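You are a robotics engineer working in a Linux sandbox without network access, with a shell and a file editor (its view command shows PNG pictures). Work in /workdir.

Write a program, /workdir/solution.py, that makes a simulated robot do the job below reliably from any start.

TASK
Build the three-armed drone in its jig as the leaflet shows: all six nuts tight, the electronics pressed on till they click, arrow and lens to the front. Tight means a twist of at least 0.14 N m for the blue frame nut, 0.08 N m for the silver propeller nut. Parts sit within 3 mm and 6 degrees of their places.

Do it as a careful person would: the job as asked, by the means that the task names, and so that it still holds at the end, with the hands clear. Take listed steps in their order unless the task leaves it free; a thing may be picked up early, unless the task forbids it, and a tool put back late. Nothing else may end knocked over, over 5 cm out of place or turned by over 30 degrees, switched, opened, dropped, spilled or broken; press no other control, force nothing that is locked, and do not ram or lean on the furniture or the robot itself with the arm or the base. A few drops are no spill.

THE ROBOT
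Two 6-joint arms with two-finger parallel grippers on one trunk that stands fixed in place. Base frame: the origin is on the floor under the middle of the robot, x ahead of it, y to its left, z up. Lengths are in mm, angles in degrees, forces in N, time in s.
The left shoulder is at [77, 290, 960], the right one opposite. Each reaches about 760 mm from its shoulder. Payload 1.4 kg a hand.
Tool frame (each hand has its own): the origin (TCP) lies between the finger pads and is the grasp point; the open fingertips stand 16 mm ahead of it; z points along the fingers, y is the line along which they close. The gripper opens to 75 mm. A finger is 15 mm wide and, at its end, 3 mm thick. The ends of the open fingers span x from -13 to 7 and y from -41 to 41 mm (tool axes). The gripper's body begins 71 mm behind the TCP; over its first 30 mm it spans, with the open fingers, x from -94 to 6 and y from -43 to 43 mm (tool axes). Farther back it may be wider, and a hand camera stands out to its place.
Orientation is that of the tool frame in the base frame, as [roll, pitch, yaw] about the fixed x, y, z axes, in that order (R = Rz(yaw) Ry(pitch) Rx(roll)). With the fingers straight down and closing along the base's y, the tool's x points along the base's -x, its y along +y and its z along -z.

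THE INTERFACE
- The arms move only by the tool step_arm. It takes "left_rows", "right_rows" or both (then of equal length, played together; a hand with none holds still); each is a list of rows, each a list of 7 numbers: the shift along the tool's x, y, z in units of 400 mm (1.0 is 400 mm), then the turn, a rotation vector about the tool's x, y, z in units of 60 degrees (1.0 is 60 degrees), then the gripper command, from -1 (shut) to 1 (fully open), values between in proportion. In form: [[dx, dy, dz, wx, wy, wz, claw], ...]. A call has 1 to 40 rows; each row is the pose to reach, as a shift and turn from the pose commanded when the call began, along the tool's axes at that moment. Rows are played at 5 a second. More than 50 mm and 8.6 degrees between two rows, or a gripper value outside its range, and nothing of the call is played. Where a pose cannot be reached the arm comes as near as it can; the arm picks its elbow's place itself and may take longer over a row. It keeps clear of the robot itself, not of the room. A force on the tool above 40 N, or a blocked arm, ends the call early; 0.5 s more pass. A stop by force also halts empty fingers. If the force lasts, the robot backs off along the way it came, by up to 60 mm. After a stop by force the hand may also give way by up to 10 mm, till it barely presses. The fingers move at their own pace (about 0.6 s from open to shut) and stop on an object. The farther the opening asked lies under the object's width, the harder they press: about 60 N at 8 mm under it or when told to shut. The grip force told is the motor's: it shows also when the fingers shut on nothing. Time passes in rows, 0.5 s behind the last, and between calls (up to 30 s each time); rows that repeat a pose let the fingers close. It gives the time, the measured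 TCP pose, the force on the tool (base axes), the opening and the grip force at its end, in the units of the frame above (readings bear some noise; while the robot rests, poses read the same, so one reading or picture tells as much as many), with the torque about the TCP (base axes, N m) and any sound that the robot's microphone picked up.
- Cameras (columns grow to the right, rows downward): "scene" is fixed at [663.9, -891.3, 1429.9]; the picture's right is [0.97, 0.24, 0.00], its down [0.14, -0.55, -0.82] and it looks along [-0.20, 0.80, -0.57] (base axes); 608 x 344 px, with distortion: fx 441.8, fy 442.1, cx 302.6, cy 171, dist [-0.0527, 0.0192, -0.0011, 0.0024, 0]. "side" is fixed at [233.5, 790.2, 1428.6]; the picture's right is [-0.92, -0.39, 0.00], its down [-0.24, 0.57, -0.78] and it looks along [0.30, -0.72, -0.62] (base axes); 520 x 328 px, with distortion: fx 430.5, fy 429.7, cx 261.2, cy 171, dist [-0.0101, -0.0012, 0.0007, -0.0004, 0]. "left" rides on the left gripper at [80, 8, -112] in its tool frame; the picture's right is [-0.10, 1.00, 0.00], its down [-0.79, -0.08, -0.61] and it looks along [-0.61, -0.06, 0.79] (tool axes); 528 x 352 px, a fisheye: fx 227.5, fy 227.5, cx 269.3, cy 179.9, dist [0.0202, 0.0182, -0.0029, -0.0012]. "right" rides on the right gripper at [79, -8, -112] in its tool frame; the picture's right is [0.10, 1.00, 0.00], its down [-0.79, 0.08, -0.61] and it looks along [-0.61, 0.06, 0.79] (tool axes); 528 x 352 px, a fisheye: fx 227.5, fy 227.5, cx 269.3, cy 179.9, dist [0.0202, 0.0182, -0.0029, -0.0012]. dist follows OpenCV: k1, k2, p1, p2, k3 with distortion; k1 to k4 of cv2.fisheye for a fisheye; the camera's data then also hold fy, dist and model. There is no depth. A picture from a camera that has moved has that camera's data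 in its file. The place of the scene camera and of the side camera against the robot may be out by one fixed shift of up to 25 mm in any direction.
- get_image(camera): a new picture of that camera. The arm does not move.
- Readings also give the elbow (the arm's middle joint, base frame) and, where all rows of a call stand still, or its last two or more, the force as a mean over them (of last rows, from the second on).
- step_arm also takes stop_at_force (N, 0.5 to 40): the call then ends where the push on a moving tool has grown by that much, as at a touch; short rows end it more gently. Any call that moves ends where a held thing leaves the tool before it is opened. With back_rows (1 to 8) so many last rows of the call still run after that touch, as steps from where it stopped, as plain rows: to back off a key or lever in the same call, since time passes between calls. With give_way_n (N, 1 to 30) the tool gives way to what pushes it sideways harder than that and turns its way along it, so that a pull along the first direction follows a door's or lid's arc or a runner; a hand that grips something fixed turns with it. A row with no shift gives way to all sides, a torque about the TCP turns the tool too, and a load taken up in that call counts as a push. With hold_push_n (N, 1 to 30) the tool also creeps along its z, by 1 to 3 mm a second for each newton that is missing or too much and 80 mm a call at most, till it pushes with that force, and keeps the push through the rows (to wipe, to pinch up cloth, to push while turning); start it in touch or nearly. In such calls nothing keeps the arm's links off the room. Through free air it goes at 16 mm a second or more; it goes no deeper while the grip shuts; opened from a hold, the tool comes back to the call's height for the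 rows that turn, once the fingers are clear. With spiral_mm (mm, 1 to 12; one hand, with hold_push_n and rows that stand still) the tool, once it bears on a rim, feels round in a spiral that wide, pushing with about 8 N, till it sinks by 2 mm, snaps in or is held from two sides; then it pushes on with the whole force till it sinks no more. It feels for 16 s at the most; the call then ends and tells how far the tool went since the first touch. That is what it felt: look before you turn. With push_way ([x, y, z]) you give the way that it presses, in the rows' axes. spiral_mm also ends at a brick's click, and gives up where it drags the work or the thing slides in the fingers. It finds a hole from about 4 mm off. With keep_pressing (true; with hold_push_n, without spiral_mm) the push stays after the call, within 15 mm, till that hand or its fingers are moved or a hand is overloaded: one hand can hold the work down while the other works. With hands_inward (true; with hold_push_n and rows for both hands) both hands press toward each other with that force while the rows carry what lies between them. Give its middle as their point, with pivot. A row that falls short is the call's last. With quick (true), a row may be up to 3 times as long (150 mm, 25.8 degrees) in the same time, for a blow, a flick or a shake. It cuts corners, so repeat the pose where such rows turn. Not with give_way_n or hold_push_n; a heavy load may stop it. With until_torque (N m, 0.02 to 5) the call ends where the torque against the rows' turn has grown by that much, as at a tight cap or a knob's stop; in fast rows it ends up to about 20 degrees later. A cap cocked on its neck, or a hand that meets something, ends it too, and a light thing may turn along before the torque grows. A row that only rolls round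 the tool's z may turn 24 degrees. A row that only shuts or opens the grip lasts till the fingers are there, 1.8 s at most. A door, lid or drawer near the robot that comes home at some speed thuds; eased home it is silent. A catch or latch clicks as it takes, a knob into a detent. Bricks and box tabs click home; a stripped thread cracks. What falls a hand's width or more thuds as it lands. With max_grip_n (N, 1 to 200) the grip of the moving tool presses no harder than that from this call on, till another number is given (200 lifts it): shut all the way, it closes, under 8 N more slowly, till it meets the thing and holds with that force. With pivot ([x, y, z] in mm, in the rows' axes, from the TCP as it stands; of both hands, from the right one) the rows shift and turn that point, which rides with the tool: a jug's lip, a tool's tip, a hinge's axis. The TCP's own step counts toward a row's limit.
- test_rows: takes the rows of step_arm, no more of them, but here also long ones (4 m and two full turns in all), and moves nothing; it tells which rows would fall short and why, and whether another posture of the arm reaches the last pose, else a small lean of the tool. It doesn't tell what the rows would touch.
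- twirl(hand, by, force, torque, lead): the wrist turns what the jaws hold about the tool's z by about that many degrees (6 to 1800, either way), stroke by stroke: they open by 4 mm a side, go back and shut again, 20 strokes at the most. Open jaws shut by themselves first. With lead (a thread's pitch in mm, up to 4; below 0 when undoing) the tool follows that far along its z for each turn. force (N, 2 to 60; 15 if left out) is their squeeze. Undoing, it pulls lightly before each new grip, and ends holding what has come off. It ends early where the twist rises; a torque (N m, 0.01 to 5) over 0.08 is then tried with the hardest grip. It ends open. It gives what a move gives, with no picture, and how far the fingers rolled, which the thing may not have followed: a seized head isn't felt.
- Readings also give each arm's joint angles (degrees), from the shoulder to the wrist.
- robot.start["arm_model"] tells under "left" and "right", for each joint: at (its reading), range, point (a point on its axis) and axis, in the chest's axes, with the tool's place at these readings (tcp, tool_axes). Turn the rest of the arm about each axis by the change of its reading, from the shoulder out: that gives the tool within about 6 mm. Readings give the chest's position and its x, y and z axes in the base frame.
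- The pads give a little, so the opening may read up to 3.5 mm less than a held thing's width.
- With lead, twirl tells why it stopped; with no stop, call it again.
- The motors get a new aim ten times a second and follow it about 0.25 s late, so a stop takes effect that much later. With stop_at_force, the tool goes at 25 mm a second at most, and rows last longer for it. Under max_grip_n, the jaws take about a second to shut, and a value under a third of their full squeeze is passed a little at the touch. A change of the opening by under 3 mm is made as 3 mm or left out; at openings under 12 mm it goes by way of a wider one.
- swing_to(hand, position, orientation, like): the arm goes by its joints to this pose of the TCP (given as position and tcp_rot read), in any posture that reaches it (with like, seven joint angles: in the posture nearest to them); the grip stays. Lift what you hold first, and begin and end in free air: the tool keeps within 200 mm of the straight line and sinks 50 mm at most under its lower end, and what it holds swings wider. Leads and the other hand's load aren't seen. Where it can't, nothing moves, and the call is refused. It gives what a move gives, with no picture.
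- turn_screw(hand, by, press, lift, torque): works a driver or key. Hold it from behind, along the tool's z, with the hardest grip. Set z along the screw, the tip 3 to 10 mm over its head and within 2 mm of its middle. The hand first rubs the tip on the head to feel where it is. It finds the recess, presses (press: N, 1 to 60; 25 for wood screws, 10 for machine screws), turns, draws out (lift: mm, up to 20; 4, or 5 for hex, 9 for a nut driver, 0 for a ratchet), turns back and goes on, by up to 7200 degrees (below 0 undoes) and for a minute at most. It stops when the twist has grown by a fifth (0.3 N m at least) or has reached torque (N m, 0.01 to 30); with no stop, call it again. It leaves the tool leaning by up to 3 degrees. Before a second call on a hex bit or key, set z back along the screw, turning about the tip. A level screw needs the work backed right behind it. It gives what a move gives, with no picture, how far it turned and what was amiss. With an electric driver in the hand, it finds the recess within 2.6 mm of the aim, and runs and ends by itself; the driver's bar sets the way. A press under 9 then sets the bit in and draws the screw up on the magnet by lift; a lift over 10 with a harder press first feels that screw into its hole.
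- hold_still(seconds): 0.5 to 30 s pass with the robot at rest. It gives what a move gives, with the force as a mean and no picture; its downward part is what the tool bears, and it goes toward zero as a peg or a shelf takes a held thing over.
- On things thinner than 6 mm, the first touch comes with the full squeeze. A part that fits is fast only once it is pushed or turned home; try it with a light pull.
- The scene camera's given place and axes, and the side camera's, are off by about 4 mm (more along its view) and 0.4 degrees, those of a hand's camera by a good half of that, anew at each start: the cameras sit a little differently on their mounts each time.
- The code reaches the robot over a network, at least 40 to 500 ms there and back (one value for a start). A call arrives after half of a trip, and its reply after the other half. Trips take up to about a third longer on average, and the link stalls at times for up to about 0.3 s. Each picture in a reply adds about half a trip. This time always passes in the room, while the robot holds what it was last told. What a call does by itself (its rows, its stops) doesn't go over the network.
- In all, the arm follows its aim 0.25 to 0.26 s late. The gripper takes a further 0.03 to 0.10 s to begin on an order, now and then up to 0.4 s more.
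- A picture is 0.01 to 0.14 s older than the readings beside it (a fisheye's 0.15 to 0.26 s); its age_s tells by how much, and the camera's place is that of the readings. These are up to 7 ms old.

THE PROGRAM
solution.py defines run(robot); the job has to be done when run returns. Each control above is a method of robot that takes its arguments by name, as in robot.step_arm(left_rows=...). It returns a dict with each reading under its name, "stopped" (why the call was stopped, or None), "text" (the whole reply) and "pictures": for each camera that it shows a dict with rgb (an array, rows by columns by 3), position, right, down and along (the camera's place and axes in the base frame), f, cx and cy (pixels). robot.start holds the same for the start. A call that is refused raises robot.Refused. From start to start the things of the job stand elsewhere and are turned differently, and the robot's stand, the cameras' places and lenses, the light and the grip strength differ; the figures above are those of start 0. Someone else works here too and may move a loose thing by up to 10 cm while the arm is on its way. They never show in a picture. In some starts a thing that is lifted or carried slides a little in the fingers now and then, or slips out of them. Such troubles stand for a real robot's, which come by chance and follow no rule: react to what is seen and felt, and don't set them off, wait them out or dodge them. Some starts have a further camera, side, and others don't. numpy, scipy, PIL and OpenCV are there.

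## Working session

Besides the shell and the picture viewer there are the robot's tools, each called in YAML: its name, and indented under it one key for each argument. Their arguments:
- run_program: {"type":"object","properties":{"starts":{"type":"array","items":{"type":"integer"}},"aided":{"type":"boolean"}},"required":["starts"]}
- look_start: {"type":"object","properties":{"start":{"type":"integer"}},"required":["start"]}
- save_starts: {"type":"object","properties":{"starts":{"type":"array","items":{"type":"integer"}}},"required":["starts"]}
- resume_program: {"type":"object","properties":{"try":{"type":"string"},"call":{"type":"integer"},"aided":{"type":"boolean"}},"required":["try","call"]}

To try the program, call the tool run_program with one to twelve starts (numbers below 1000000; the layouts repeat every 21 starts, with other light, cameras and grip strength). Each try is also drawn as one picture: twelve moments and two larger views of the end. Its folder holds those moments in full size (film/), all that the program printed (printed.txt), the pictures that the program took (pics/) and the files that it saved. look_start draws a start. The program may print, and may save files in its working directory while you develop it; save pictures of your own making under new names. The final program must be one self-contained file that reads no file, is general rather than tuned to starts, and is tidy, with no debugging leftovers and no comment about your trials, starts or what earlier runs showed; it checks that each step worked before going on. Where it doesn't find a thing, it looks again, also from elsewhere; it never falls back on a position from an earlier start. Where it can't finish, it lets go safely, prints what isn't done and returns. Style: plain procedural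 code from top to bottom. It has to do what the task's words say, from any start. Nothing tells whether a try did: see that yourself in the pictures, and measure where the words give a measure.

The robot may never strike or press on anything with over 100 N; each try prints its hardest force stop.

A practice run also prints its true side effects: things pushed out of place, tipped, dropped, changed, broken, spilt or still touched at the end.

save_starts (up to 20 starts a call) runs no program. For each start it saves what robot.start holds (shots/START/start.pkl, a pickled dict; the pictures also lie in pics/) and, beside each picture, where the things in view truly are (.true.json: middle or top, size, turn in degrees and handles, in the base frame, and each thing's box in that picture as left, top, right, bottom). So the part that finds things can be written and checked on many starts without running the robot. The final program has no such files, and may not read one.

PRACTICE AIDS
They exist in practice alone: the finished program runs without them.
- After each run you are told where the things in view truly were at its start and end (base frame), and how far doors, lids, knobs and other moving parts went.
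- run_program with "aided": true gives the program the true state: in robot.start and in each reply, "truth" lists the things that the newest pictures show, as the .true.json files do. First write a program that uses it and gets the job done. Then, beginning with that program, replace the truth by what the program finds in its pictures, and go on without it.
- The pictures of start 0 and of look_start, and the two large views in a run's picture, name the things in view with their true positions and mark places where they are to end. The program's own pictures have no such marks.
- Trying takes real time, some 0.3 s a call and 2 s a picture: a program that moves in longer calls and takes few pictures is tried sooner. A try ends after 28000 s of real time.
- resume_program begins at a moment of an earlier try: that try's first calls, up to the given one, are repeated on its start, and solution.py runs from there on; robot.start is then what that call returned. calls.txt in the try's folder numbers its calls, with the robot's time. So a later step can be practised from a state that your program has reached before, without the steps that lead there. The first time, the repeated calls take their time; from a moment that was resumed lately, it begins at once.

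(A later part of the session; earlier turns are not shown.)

```bash
cd /workdir; ls; wc -l src/*.py dev/xlib2.py dev/ld.py; cat mk.sh
```

```text
dev
mk.sh
pics
runs
shots
solution.py
src
start0
   54 src/a_base.py
   79 src/b_solids.py
   88 src/c_models.py
  214 src/d_vision.py
   47 src/e_kinematics.py
  174 src/f_motion.py
  140 src/g_finding.py
  175 src/h_planning.py
  113 src/i_handling.py
   99 src/j_survey.py
   72 dev/xlib2.py
   54 dev/ld.py
 1309 total
#!/bin/bash
cd /workdir; cat src/[a-i]*.py dev/xlib2.py "$@" > solution.py
```

```bash
cd /workdir; cat src/a_base.py src/b_solids.py src/c_models.py
```

```text
import functools

import cv2
import numpy as np
from scipy.spatial.transform import Rotation

# ---------------------------------------------------------------- poses (4 x 4 matrices; mm and degrees)

UP = np.array([0.0, 0.0, 1.0])


def pose(place=(0, 0, 0), turn=(0, 0, 0)):
    """A pose from a place and a rotation vector."""
    out = np.eye(4)
    out[:3, :3] = cv2.Rodrigues(np.radians(np.array(turn, float)))[0]
    out[:3, 3] = place
    return out


def inverse(a):
    out = np.eye(4)
    out[:3, :3] = a[:3, :3].T
    out[:3, 3] = -a[:3, :3].T @ a[:3, 3]
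    return out


def carry(a, points):
    return np.asarray(points, float) @ a[:3, :3].T + a[:3, 3]


def turn_of(a):
    return Rotation.from_matrix(a[:3, :3]).as_rotvec(degrees=True)


def heading(a):
    return np.degrees(np.arctan2(a[1, 0] - a[0, 1], a[0, 0] + a[1, 1]))


def lean(a):
    return np.degrees(np.arccos(np.clip(a[2, 2], -1, 1)))


def about(point, shift=(0, 0, 0), turn=(0, 0, 0)):
    """The motion that turns about a point and then shifts."""
    return pose(np.add(point, shift), turn) @ pose(-np.asarray(point, float))


def unit(v):
    return v / (np.linalg.norm(v, axis=-1, keepdims=True) + 1e-12)


def wrap(angle, period=360.0):
    return (angle + period / 2) % period - period / 2


# ---------------------------------------------------------------- shapes, made of convex solids

def rect(x0, x1, y0, y1):
    return np.array([[x0, y0], [x1, y0], [x1, y1], [x0, y1]], float)


def disc(radius, x=0.0, y=0.0, corners=16):
    a = np.arange(corners) * 2 * np.pi / corners
    radius *= 2 / (1 + np.cos(np.pi / corners)) if corners > 8 else 1
    return np.c_[x + radius * np.cos(a), y + radius * np.sin(a)]


def solid(outline, z0, z1, colour, top=None, at=None, trust=1.0):
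    """A prism or frustum over a convex outline; trust is how much its edges count in a fit."""
    n = len(outline)
    top = outline if top is None else top
    v = np.r_[np.c_[outline, np.full(n, z0)], np.c_[top, np.full(n, z1)]]
    v = v if at is None else carry(at, v)
    i = np.arange(n)
    j = (i + 1) % n
    cap = np.cross(v[1] - v[0], v[2] - v[1])
    normals = unit(np.r_[np.cross(v[j + n] - v[i], v[i + n] - v[j]), [-cap, cap]])
    offsets = np.sum(normals * v[np.r_[i, 0, n]], 1)
    edges = np.r_[np.c_[i, j, i, np.full(n, n)], np.c_[i + n, j + n, i, np.full(n, n + 1)], np.c_[j, j + n, i, j]]
    middle = (v.min(0) + v.max(0)) / 2
    return dict(v=v, normals=normals, offsets=offsets, edges=edges, colour=np.array(colour, float), trust=trust,
                middle=middle, radius=np.linalg.norm(v - middle, axis=1).max())


def rod(radius, z0, z1, colour, x=0.0, y=0.0, top=None, **more):
    return solid(disc(radius, x, y), z0, z1, colour, None if top is None else disc(top, x, y), **more)


def shape(solids, faint=False):
    """Solids with their edges packed into arrays."""
    return dict(solids=solids, faint=faint,
                a=np.concatenate([s["v"][s["edges"][:, 0]] for s in solids]),
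                b=np.concatenate([s["v"][s["edges"][:, 1]] for s in solids]),
                n1=np.concatenate([s["normals"][s["edges"][:, 2]] for s in solids]),
                n2=np.concatenate([s["normals"][s["edges"][:, 3]] for s in solids]),
                owner=np.concatenate([np.full(len(s["edges"]), k) for k, s in enumerate(solids)]),
                middle=np.array([s["middle"] for s in solids]), radius=np.array([s["radius"] for s in solids]),
                colour=np.array([s["colour"] for s in solids]), trust=np.array([s["trust"] for s in solids]))


def merged(bodies):
    """One shape, in base axes, of (shape, pose) bodies."""
    solids = []
    for form, at in bodies:
        for s in form["solids"]:
            normals = s["normals"] @ at[:3, :3].T
            solids.append(dict(s, v=carry(at, s["v"]), middle=carry(at, s["middle"]), normals=normals,
                               offsets=s["offsets"] + normals @ at[:3, 3]))
    return shape(solids)


def cast(bodies, eye, rays):
    """What each ray meets first among (shape, pose) bodies: distance, body, solid, normal and colour."""
    far = np.full(len(rays), np.inf)
    body, part = np.full(len(rays), -1), np.full(len(rays), -1)
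    normal, colour = np.tile(UP, (len(rays), 1)), np.tile(np.array(MAT, float), (len(rays), 1))
    for b, (form, at) in enumerate(bodies):
        o, d = carry(inverse(at), eye), rays @ at[:3, :3]
        to = form["middle"] - o
        square = np.sum(to * to, 1) - form["radius"] ** 2
        near = (to @ d.T > np.sqrt(np.maximum(square, 0))[:, None]) | (square < 0)[:, None]
        for k in np.flatnonzero(near.any(1)):
            s, i = form["solids"][k], np.flatnonzero(near[k])
            slope = d[i] @ s["normals"].T + 1e-12
            t = (s["offsets"] - s["normals"] @ o) / slope
            entry = np.where(slope < 0, t, -np.inf)
            face, t_in = entry.argmax(1), entry.max(1)
            hit = (t_in < np.where(slope > 0, t, np.inf).min(1)) & (t_in > 0) & (t_in < far[i])
            i = i[hit]
            far[i], body[i], part[i], colour[i] = t_in[hit], b, k, s["colour"]
            normal[i] = s["normals"][face[hit]] @ at[:3, :3].T
    return far, body, part, normal, colour * (0.74 + 0.26 * normal[:, 2:])

# ---------------------------------------------------------------- the kit (drone axes: x to the tail, z up)

MAT, WOOD, CARBON, STEEL, SILVER = (128, 128, 128), (205, 178, 125), (58, 58, 60), (160, 160, 160), (160, 152, 138)
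BLUE, NAVY, RED, YELLOW, WHITE = (35, 95, 180), (45, 42, 110), (195, 40, 35), (215, 180, 30), (215, 215, 215)
GREEN, PURPLE, BRASS, BLACK, ORANGE = (35, 125, 60), (120, 70, 180), (160, 110, 35), (25, 25, 27), (230, 105, 35)
MAT_TOP, MAT_MIDDLE, MAT_HALF = 742.0, np.array([21.5, 7]), np.array([197.5, 367])
SYMMETRY = {"frame nut": 24, "battery": 2, "receiver": 2, "antenna": 24, "GPS": 24, "propeller": 2, "propeller nut": 24}
KIT = {"arm": 3, "plate": 1, "propeller": 3, "battery": 1, "controller": 1, "camera": 1, "frame nut": 3, "receiver": 1,
       "antenna": 1, "GPS": 1, "propeller nut": 3}
STUDS = [(0, 44), (0, -44), (64, 0)]
PINS = [(0, 20), (0, -20), (40, 0)]
POCKETS = {"camera": (-76, 6, 8, 9.5), "battery": (-42, 0, 14, 27), "controller": (2, 0, 17, 17),
           "receiver": (38, 15, 7, 9)}


def chamfered(x0, x1, y, c):
    return np.array([[x0 + c, -y], [x1 - c, -y], [x1, c - y], [x1, y - c], [x1 - c, y], [x0 + c, y], [x0, y - c], [x0, c - y]])


def peg(radius, z0, z1, colour, x=0.0, y=0.0, trust=0.5):
    return [rod(radius, z0, z1 - 2, colour, x, y, trust=trust), rod(radius, z1 - 2, z1, colour, x, y, radius / 2, trust=0)]


def bore(radius, z, x=0.0, y=0.0, trust=1.0):
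    return rod(radius, z - 1, z + 0.05, (14, 14, 20), x, y, trust=trust)


def jig_shape():
    solids = [solid(rect(-64.2, 64.2, -36.3, 36.3), -0.5, 5, WOOD), solid(rect(-18.3, 18.3, -135.2, 135.2), -0.5, 5, WOOD),
              solid(rect(60, 155.2, -18.3, 18.3), -0.5, 5, WOOD)]
    solids += [solid(rect(x - 10, x + 10, y - 10, y + 10), 5, 30, WOOD) for x, y in ((0, 118), (0, -118), (138.2, 0))]
    solids += [solid(rect(x - 8.2, x + 8.2, y - 8.2, y + 8.2), 5, 27.5, (135, 135, 130), trust=0.3)
               for x in (-50, 50) for y in (-22, 22)]
    return shape(solids)


def lower_plate_shape():
    solids = [solid(chamfered(-61.8, 75.6, 29.8, 2.5), 27.5, 30, CARBON), solid(rect(-11.8, 11.8, -55.7, 55.7), 27.5, 30, CARBON)]
    for stud, pin in zip(STUDS, PINS):
        solids += peg(2.5, 30, 55.5, STEEL, *stud) + [rod(2, 30, 38.4, STEEL, *pin, trust=0.4)]
    return shape(solids)


def plate_shape():
    solids = [solid(rect(-89.9, 75.9, -29.9, 29.9), 0, 2.5, CARBON), solid(rect(-11.9, 11.9, -55.9, 55.9), 0, 2.5, CARBON),
              *peg(2, 2.5, 36, BLACK, 38, -19, 1), rod(4.2, 2.5, 6, BRASS, -78, -21), rod(2.5, 6, 14.5, BRASS, -78, -21)]
    solids += [bore(2.5, 2.5, x, y, 0.3) for x, y in STUDS]
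    for x, y, a, b in POCKETS.values():
        a, b = a + 0.5, b + 0.5
        solids += [solid(side, 2.5, 6, (84, 84, 88), trust=0.3) for side in (
            rect(x - a - 1.8, x - a, y - b - 1.8, y + b + 1.8), rect(x + a, x + a + 1.8, y - b - 1.8, y + b + 1.8),
            rect(x - a, x + a, y - b - 1.8, y - b), rect(x - a, x + a, y + b, y + b + 1.8))]
    return shape(solids)


def propeller_shape():
    half = np.array([[5, 4.7], [15, 7.3], [27, 7.6], [40, 6.1], [47, 4.1], [50.5, 1]])
    blade = np.r_[half * [1, -1], half[::-1]]
    return shape([rod(7, 0, 8, ORANGE), bore(2, 8)] + [
        solid(blade, -0.4, 0.4, ORANGE, at=pose(turn=[0, 0, a]) @ pose([0, 0, 3.5], [17, 0, 0])) for a in (0, 180)])


SHAPES = {
    "jig": jig_shape(), "lower plate": lower_plate_shape(), "plate": plate_shape(), "propeller": propeller_shape(),
    "arm": shape([solid(rect(-32, 74, -7, 7), 0, 8.8, NAVY), rod(13.3, 0, 8.8, NAVY, 82), rod(10.5, 8.8, 21.5, BLACK, 82, trust=0.3),
                  rod(11.6, 21.5, 24.4, RED, 82), *peg(2.6, 24.4, 43.5, STEEL, 82), solid(rect(29.8, 54, -5.9, 5.9), 8.8, 12.8, RED),
                  solid(rect(40.3, 44.1, -7.1, 7.1), 0, 13.4, YELLOW), bore(2.1, 8.8), bore(2.1, 8.8, -24)]),
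    "frame nut": shape([rod(8.6, 0.7, 11.8, BLUE), rod(7, 0, 0.7, BLUE, trust=0), bore(2.3, 11.8)]),
    "propeller nut": shape([rod(8.1, 0, 11, (132, 127, 116)), rod(8.1, 11, 16, SILVER, top=5.5),
                            rod(5.5, 16, 19, SILVER, top=1.5)], faint=True),
    "controller": shape([solid(chamfered(-17, 17, 17, 1.5), 0, 14, WHITE), solid(rect(-0.5, 11.3, -3.6, 3.6), 13, 14.1, RED),
                         solid(np.array([[-12.7, 0], [-0.5, -10.4], [-0.5, 10.4]]), 13, 14.1, RED)]),
    "battery": shape([solid(chamfered(-13.8, 13.8, 26.6, 1), 0, 17.5, YELLOW)]),
    "camera": shape([solid(rect(-8, 8, -9.3, 9.3), 0, 20, RED), rod(5.5, 8, 17.3, (35, 35, 35), at=pose([0, 0, 13], [0, -90, 0]))]),
    "receiver": shape([solid(rect(-6.8, 6.8, -8.8, 8.8), 0, 14, GREEN)]),
    "antenna": shape([rod(5.7, 0, 8, BRASS), rod(1.8, 8, 36.5, BLACK), rod(7.3, 36.5, 48, PURPLE), rod(7.3, 48, 51, PURPLE, top=4, trust=0.3)]),
    "GPS": shape([rod(5.3, 0, 10, BLACK), rod(12.7, 10, 16, (35, 35, 35)), rod(12.7, 16, 19.5, (40, 40, 40), top=9.7)]),
}


def finger_shape(opening):
    """The two fingers as the cameras show them, and the gripper's body, in the tool's axes."""
    solids = [solid(rect(-94, 14, -62, 62), -130, -62, (62, 62, 62), trust=0)]
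    for side in (1, -1):
        tip, waist, root = (rect(x, 6.8, *sorted((side * (opening / 2 + a), side * (opening / 2 + b))))
                            for x, a, b in ((-4.3, 0, 2.1), (-25.3, 0, 6.9), (-66, 3.1, 29)))
        solids += [solid(waist, -12.8, 13.9, (62, 62, 62), tip), solid(root, -62, -12.8, (62, 62, 62), waist, trust=0.3)]
    return shape(solids)
```

```bash
cd /workdir; cat src/d_vision.py src/e_kinematics.py
```

```text
# ---------------------------------------------------------------- pictures, and fitting shapes to them

TINTS = np.array([[1 / 3, 1 / 3, 1 / 3], [0.9, -0.9, 0.0], [0.45, 0.45, -0.9]])


def tints_of(rgb, faint=False):
    """Brightness and two tints. Bare metal shows best by its faint warmth, so for it that is drawn out."""
    tints = np.float32(rgb) @ np.float32(TINTS.T)
    if faint:
        level = tints[..., 0]
        return np.stack([0.4 * level + 60, 0.4 * tints[..., 1], 500 * np.clip(tints[..., 2] / (level + 20), -0.1, 0.17)], -1)
    return tints


def tint_image(view, faint):
    if faint not in view["tints"]:
        view["tints"][faint] = cv2.GaussianBlur(tints_of(view["rgb"], faint), (0, 0), 0.9 if faint else 0.5)
    return view["tints"][faint]


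def make_view(picture):
    """A picture with its camera's pose and lens."""
    at = np.eye(4)
    at[:3, :3] = Rotation.from_matrix(np.c_[picture["right"], picture["down"], picture["along"]]).as_matrix()
    at[:3, 3] = picture["position"]
    return dict(at=at, f=np.array([picture["f"], picture.get("fy", picture["f"])]), c=np.array([picture["cx"], picture["cy"]]),
                k=np.array(picture.get("dist", np.zeros(5)), float), fisheye=picture.get("model") == "fisheye",
                raw=picture["rgb"], hand=None, near=[])


def pixel_grid(view, stride):
    high, wide = view["raw"].shape[:2]
    return np.moveaxis(np.mgrid[0:high:stride, 0:wide:stride][::-1], 0, -1)


def on_level(view, pixels, height):
    """Where the rays through pixels meet a level plane; far off for those that point up."""
    eye, rays = view["at"][:3, 3], unproject(view, pixels)
    return eye + rays * ((height - eye[2]) / np.minimum(rays[:, 2], -0.01))[:, None]


def balance(view, jig=None, known=()):
    """Scales a view's colours so that the mat is mid grey."""
    pixels = pixel_grid(view, 7).reshape(-1, 2)
    colours, places = view["raw"][pixels[:, 1], pixels[:, 0]].astype(float), on_level(view, pixels, MAT_TOP)
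    level = colours.mean(1)
    pale = (level > 60) & (level < 240) & (np.ptp(colours, axis=1) < 0.28 * level)
    pale &= cast([*view["near"], *known], view["at"][:3, 3], unproject(view, pixels))[1] < 0
    choices = [np.linalg.norm(places[:, :2] - [450, 0], axis=1) < reach for reach in (280, 600, 1e6)]
    if jig is not None:
        choices.insert(0, (np.abs(carry(inverse(jig), places)[:, :2] - MAT_MIDDLE) < MAT_HALF - 12).all(1))
    grey = next((np.median(colours[pale & c], 0) for c in choices if (pale & c).sum() > 25), np.array(MAT))
    view.update(rgb=view["raw"] * np.float32(MAT / grey), tints={})
    return view


def project(view, points):
    p, k = carry(inverse(view["at"]), points), view["k"]
    if view["fisheye"]:
        r = np.hypot(p[..., 0], p[..., 1]) + 1e-9
        a = np.minimum(np.arctan2(r, p[..., 2]), 1.5)
        xy = p[..., :2] * (a * np.polyval(np.r_[k[3::-1], 1], a * a) / r)[..., None]
    else:
        x, y = np.moveaxis(np.clip(p[..., :2] / np.maximum(p[..., 2:], 1), -1.2, 1.2), -1, 0)
        r = x * x + y * y
        g = 1 + r * (k[0] + r * (k[1] + r * k[4]))
        xy = np.stack([x * g + 2 * k[2] * x * y + k[3] * (r + 2 * x * x),
                       y * g + 2 * k[3] * x * y + k[2] * (r + 2 * y * y)], -1)
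    return xy * view["f"] + view["c"]


def unproject(view, pixels):
    xy, k = (np.reshape(pixels, (-1, 2)) - view["c"]) / view["f"], view["k"]
    if view["fisheye"]:
        r, a = np.linalg.norm(xy, axis=1) + 1e-9, np.linspace(0, 1.5, 600)
        a = np.interp(r, a * np.polyval(np.r_[k[3::-1], 1], a * a), a)
        rays = np.c_[xy * (np.sin(a) / r)[:, None], np.cos(a)]
    else:
        rays = unit(np.c_[cv2.undistortPoints(xy[:, None], np.eye(3), k)[:, 0], np.ones(len(xy))])
    return rays @ view["at"][:3, :3].T


def in_picture(view, pixels, margin=4):
    high, wide = view["raw"].shape[:2]
    inside = (pixels > margin).all(-1) & (pixels[..., 0] < wide - 1 - margin) & (pixels[..., 1] < high - 1 - margin)
    return inside & (np.linalg.norm(pixels - [wide / 2, high / 2], axis=-1) < (wide / 2 - 12 if view["fisheye"] else wide))


def sample(image, pixels):
    grid = np.float32(pixels).reshape(len(pixels), -1, 2)
    return cv2.remap(image, grid, None, cv2.INTER_LINEAR, borderMode=cv2.BORDER_REPLICATE).reshape(
        pixels.shape[:-1] + image.shape[2:])


def outline(view, form, at, others=(), spacing=2.0, most=900):
    """Points on the edges of a shape that the view should show, with the step in colour to expect across each."""
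    eye = view["at"][:3, 3]
    to = carry(inverse(at), eye) - form["a"]
    f1, f2 = np.sum(form["n1"] * to, 1) > 0, np.sum(form["n2"] * to, 1) > 0
    crease = f1 & f2 & (np.sum(form["n1"] * form["n2"], 1) < 0.6)
    e = np.flatnonzero(((f1 != f2) | crease) & (form["trust"][form["owner"]] > 0))
    length = np.linalg.norm(form["b"][e] - form["a"][e], axis=1) / np.linalg.norm(to[e], axis=1) * view["f"][0]
    ends = np.cumsum(length)
    marks = np.arange(0.3, ends[-1], max(spacing, ends[-1] / most))
    k = np.searchsorted(ends, marks)
    e, share = e[k], 1 - (ends[k] - marks) / length[k]
    local = form["a"][e] + share[:, None] * (form["b"][e] - form["a"][e])
    points, along = carry(at, local), unit(form["b"][e] - form["a"][e]) @ at[:3, :3].T
    pixels, far = project(view, points), np.linalg.norm(points - eye, axis=1)
    across = unit(np.cross(points - eye, along)) * (0.7 * far / view["f"][0])[:, None]
    tangent = unit(project(view, points + 0.1 * along) - pixels)
    normal = np.c_[-tangent[:, 1], tangent[:, 0]]
    normal *= np.sign(np.sum(normal * (project(view, points + across) - pixels), 1))[:, None]
    met = cast([(form, at), *view["near"], *others], eye, unit(np.r_[points - across, points + across] - eye))
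    depth, body, part, facing, colour = [m.reshape((2, len(e)) + m.shape[1:]) for m in met]
    own = (body == 0) & (part == form["owner"][e])
    hidden = ~own & (depth < far - 2.5)
    plain = (np.abs(colour[0] - colour[1]).max(1) < 5) & (np.sum(facing[0] * facing[1], 1) > 0.8) & (body >= 0).all(0)
    keep = own.any(0) & ~hidden.any(0) & ~plain & in_picture(view, pixels)
    found = dict(edge=e, local=local, pixels=pixels, normal=normal, trust=form["trust"][form["owner"][e]],
                 step=tints_of(colour[1], form["faint"]) - tints_of(colour[0], form["faint"]))
    return {name: values[keep] for name, values in found.items()}


def edge_strength(step, level, edges):
    """How well steps in colour (points x ... x 3) answer the expected ones."""
    form = (len(step),) + (1,) * (step.ndim - 2)
    want = edges["step"].reshape(form + (3,))
    sure = np.clip((np.linalg.norm(want, axis=-1) - 15) / 35, 0, 0.9)
    agree = np.maximum(np.sum(step * unit(want), -1), 0)
    return (sure * agree + 0.7 * (1 - sure) * np.linalg.norm(step, axis=-1)) * 150 / (level + 50)


def find_edges(image, edges, reach):
    """For each outline point, how far along its normal the picture shows the edge, and how clearly."""
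    t = np.arange(-reach - 1, reach + 1.01, 0.5)
    line = sample(image, edges["pixels"][:, None] + t[:, None] * edges["normal"][:, None])
    strength = edge_strength(line[:, 2:] - line[:, :-2], line[:, 1:-1, 0], edges)
    left, mid, right, t = strength[:, :-2], strength[:, 1:-1], strength[:, 2:], t[2:-2]
    peaks = np.where((mid >= left) & (mid > right), np.sqrt(mid) * np.exp(-0.5 * (t / (0.7 * reach)) ** 2), 0)
    i, k = np.arange(len(peaks)), peaks.argmax(1)
    left, mid, right = left[i, k], mid[i, k], right[i, k]
    fine = np.clip(0.25 * (right - left) / (2 * mid - left - right + 1e-6), -0.3, 0.3)
    return t[k] + fine, np.where(peaks[i, k] > 0, np.clip((mid - 2.5) / 9, 0, 1), 0)


def edge_rates(view, points, normal, pivot):
    """How far edge points move along their normals for each mm of shift and degree of turn about the pivot."""
    base = project(view, points)
    rate = np.stack([np.sum((project(view, points + 0.05 * d) - base) * normal, 1) / 0.05 for d in np.eye(3)], 1)
    return np.c_[rate, np.radians(np.cross(points - pivot, rate))]


def fit(views, form, at, slack, others=(), reaches=(4, 2.5, 1.5), pivot=None, prior=None, axes=np.eye(3)):
    """The pose at which a shape's edges lie on those in the views, the share that do, and the pose's covariance.

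    slack holds how far (three mm, three degrees, along axes, about the pivot) the pose may lie from the prior.
    """
    prior = at if prior is None else prior
    pivot = prior[:3, 3] if pivot is None else pivot
    frame = np.kron(np.eye(2), axes)
    stiff = frame @ np.diag(1 / np.square(np.maximum(slack, 1e-3))) @ frame.T
    moved = at @ inverse(prior)
    x = np.r_[carry(moved, pivot) - pivot, turn_of(moved)]
    share, normal_matrix = 0.0, stiff
    for reach in reaches:
        rates, gaps, clear, trust = [], [], [], []
        for view in views:
            edges = outline(view, form, at, others)
            if len(edges["edge"]) > 3:
                gap, seen = find_edges(tint_image(view, form["faint"]), edges, reach)
                rates.append(edge_rates(view, carry(at, edges["local"]), edges["normal"], pivot + x[:3]))
                gaps.append(gap), clear.append(seen), trust.append(edges["trust"])
        if not rates:
            return at, 0.0, np.linalg.inv(stiff)
        rates, gaps, clear, trust = map(np.concatenate, (rates, gaps, clear, trust))
        step = np.zeros(6)
        for scale in np.geomspace(0.6 * reach, max(0.15 * reach, 0.35), 6):
            weight = clear * trust / (1 + ((gaps - rates @ step) / scale) ** 2) ** 2 / max(0.5, scale) ** 2
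            normal_matrix = (rates.T * weight) @ rates + stiff
            step = np.linalg.solve(normal_matrix, (rates.T * weight) @ gaps - stiff @ x)
        x = x + step
        at = about(pivot, x[:3], x[3:]) @ prior
        share = np.sum(trust * np.minimum(2 * clear, 1) * (np.abs(gaps - rates @ step) < 0.9)) / np.sum(trust)
    return at, share, np.linalg.inv(normal_matrix)


def slide(view, form, at, span, others=(), rolls=(0,)):
    """The shape's pose after the turn about the camera that best lays its outline on the picture."""
    eye, best = view["at"][:3, 3], (-1, at)
    edges = outline(view, form, at, others, most=450)
    if len(edges["edge"]) < 8:
        return at
    stride = 1.0 if span < 12 else 2.0
    soft = cv2.GaussianBlur(tint_image(view, form["faint"]), (0, 0), 0.6 * stride)
    points = carry(at, edges["local"])
    centre = points.mean(0)
    sight = unit(centre - eye)
    side = unit(np.cross(sight, view["at"][:3, 1]))
    basis = np.array([side, np.cross(sight, side)]) * np.degrees(1 / view["f"][0])
    flow = np.stack([project(view, carry(about(eye, turn=b), points)) - edges["pixels"] for b in basis], 1)
    line = np.arange(-span, span + 0.1, stride)
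    grid = np.stack(np.meshgrid(line, line), -1).reshape(-1, 2)
    for roll in rolls:
        rolled = about(eye, turn=sight * roll)
        spots = project(view, carry(rolled, points))[:, None] + grid @ flow
        a, b = (sample(soft, spots + s * stride * edges["normal"][:, None]) for s in (-0.8, 0.8))
        score = edges["trust"] @ np.tanh(edge_strength(b - a, (a[..., 0] + b[..., 0]) / 2, edges) / 30)
        score *= 1 - 0.12 * np.sum(grid ** 2, 1) / span ** 2
        if score.max() > best[0]:
            best = (score.max(), about(eye, turn=grid[score.argmax()] @ basis) @ rolled @ at)
    return best[1]


# ---------------------------------------------------------------- the arms' geometry

HANDS = ("left", "right")
SHOULDER = {"left": np.array([60.0, 300, 960]), "right": np.array([60.0, -300, 960])}
UPPER, FORE, BEND, WRIST, HAND, STEP = 264.0, 252.24, 13.76, 74.0, 166.6, 44.0


def tool_at(place, yaw=0.0, pitch=0.0):
    """The tool pose with level closing line whose fingers point down, and by pitch toward the heading yaw."""
    return pose(place, [0, 0, yaw]) @ pose(turn=[0, 180 - pitch, 0])


def joints_for(hand, at):
    """Joint angles for tool poses (... x 4 x 4), and how many mm of stretch the arm has left."""
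    x, z = at[..., :3, 0], at[..., :3, 2]
    w = at[..., :3, 3] - STEP * x - HAND * z - SHOULDER[hand]
    swing = np.arctan2(w[..., 1], w[..., 0])
    out = np.stack([np.cos(swing), np.sin(swing), 0 * swing], -1)
    across = np.cross(UP, out)
    dip = np.arctan2(np.sum(z * out, -1), z[..., 2]) % (2 * np.pi)
    r, h = np.hypot(w[..., 0], w[..., 1]) - 20 - WRIST * np.sin(dip), w[..., 2] - WRIST * np.cos(dip)
    elbow = np.arccos(np.clip((r * r + h * h - UPPER ** 2 - FORE ** 2) / (2 * UPPER * FORE), -1, 1))
    lift = np.arctan2(r, h) - np.arctan2(FORE * np.sin(elbow), UPPER + FORE * np.cos(elbow))
    x0 = np.cos(dip)[..., None] * out - np.sin(dip)[..., None] * UP
    roll = np.arctan2(np.sum(x * np.cross(z, x0), -1), np.sum(x * x0, -1))
    q = np.stack([swing, lift, elbow, dip - lift - elbow, np.arcsin(np.clip(np.sum(z * across, -1), -1, 1)), roll], -1)
    return np.degrees(q) + [0, 0, BEND, -BEND, 90, 0], UPPER + FORE - np.hypot(r, h)


def tool_for(hand, q):
    swing, lift, elbow, wrist, sway, roll = np.radians(q)
    out, across = np.array([np.cos(swing), np.sin(swing), 0]), np.array([-np.sin(swing), np.cos(swing), 0])
    upper, fore, last = (np.sin(a) * out + np.cos(a) * UP for a in (lift, lift + elbow - np.radians(BEND), lift + elbow + wrist))
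    z, x0 = np.sin(sway) * last - np.cos(sway) * across, np.cross(across, last)
    x = np.cos(roll) * x0 + np.sin(roll) * np.cross(z, x0)
    at = np.eye(4)
    at[:3, :3] = np.c_[x, np.cross(z, x), z]
    at[:3, 3] = SHOULDER[hand] + 20 * out + UPPER * upper + FORE * fore + WRIST * last + HAND * z + STEP * x
    return at


def ease(hand, at):
    """How much room (about mm or degrees) tool poses leave to the arm's limits; below 0 they are out of reach."""
    q, stretch = joints_for(hand, at)
    return np.min([stretch, 88 - abs(q[..., 3]), 85 - abs(q[..., 4] - 90), 118 - abs(q[..., 5]), 165 - q[..., 2],
                   100 - abs(q[..., 0]), q[..., 1] + 40], 0)
```

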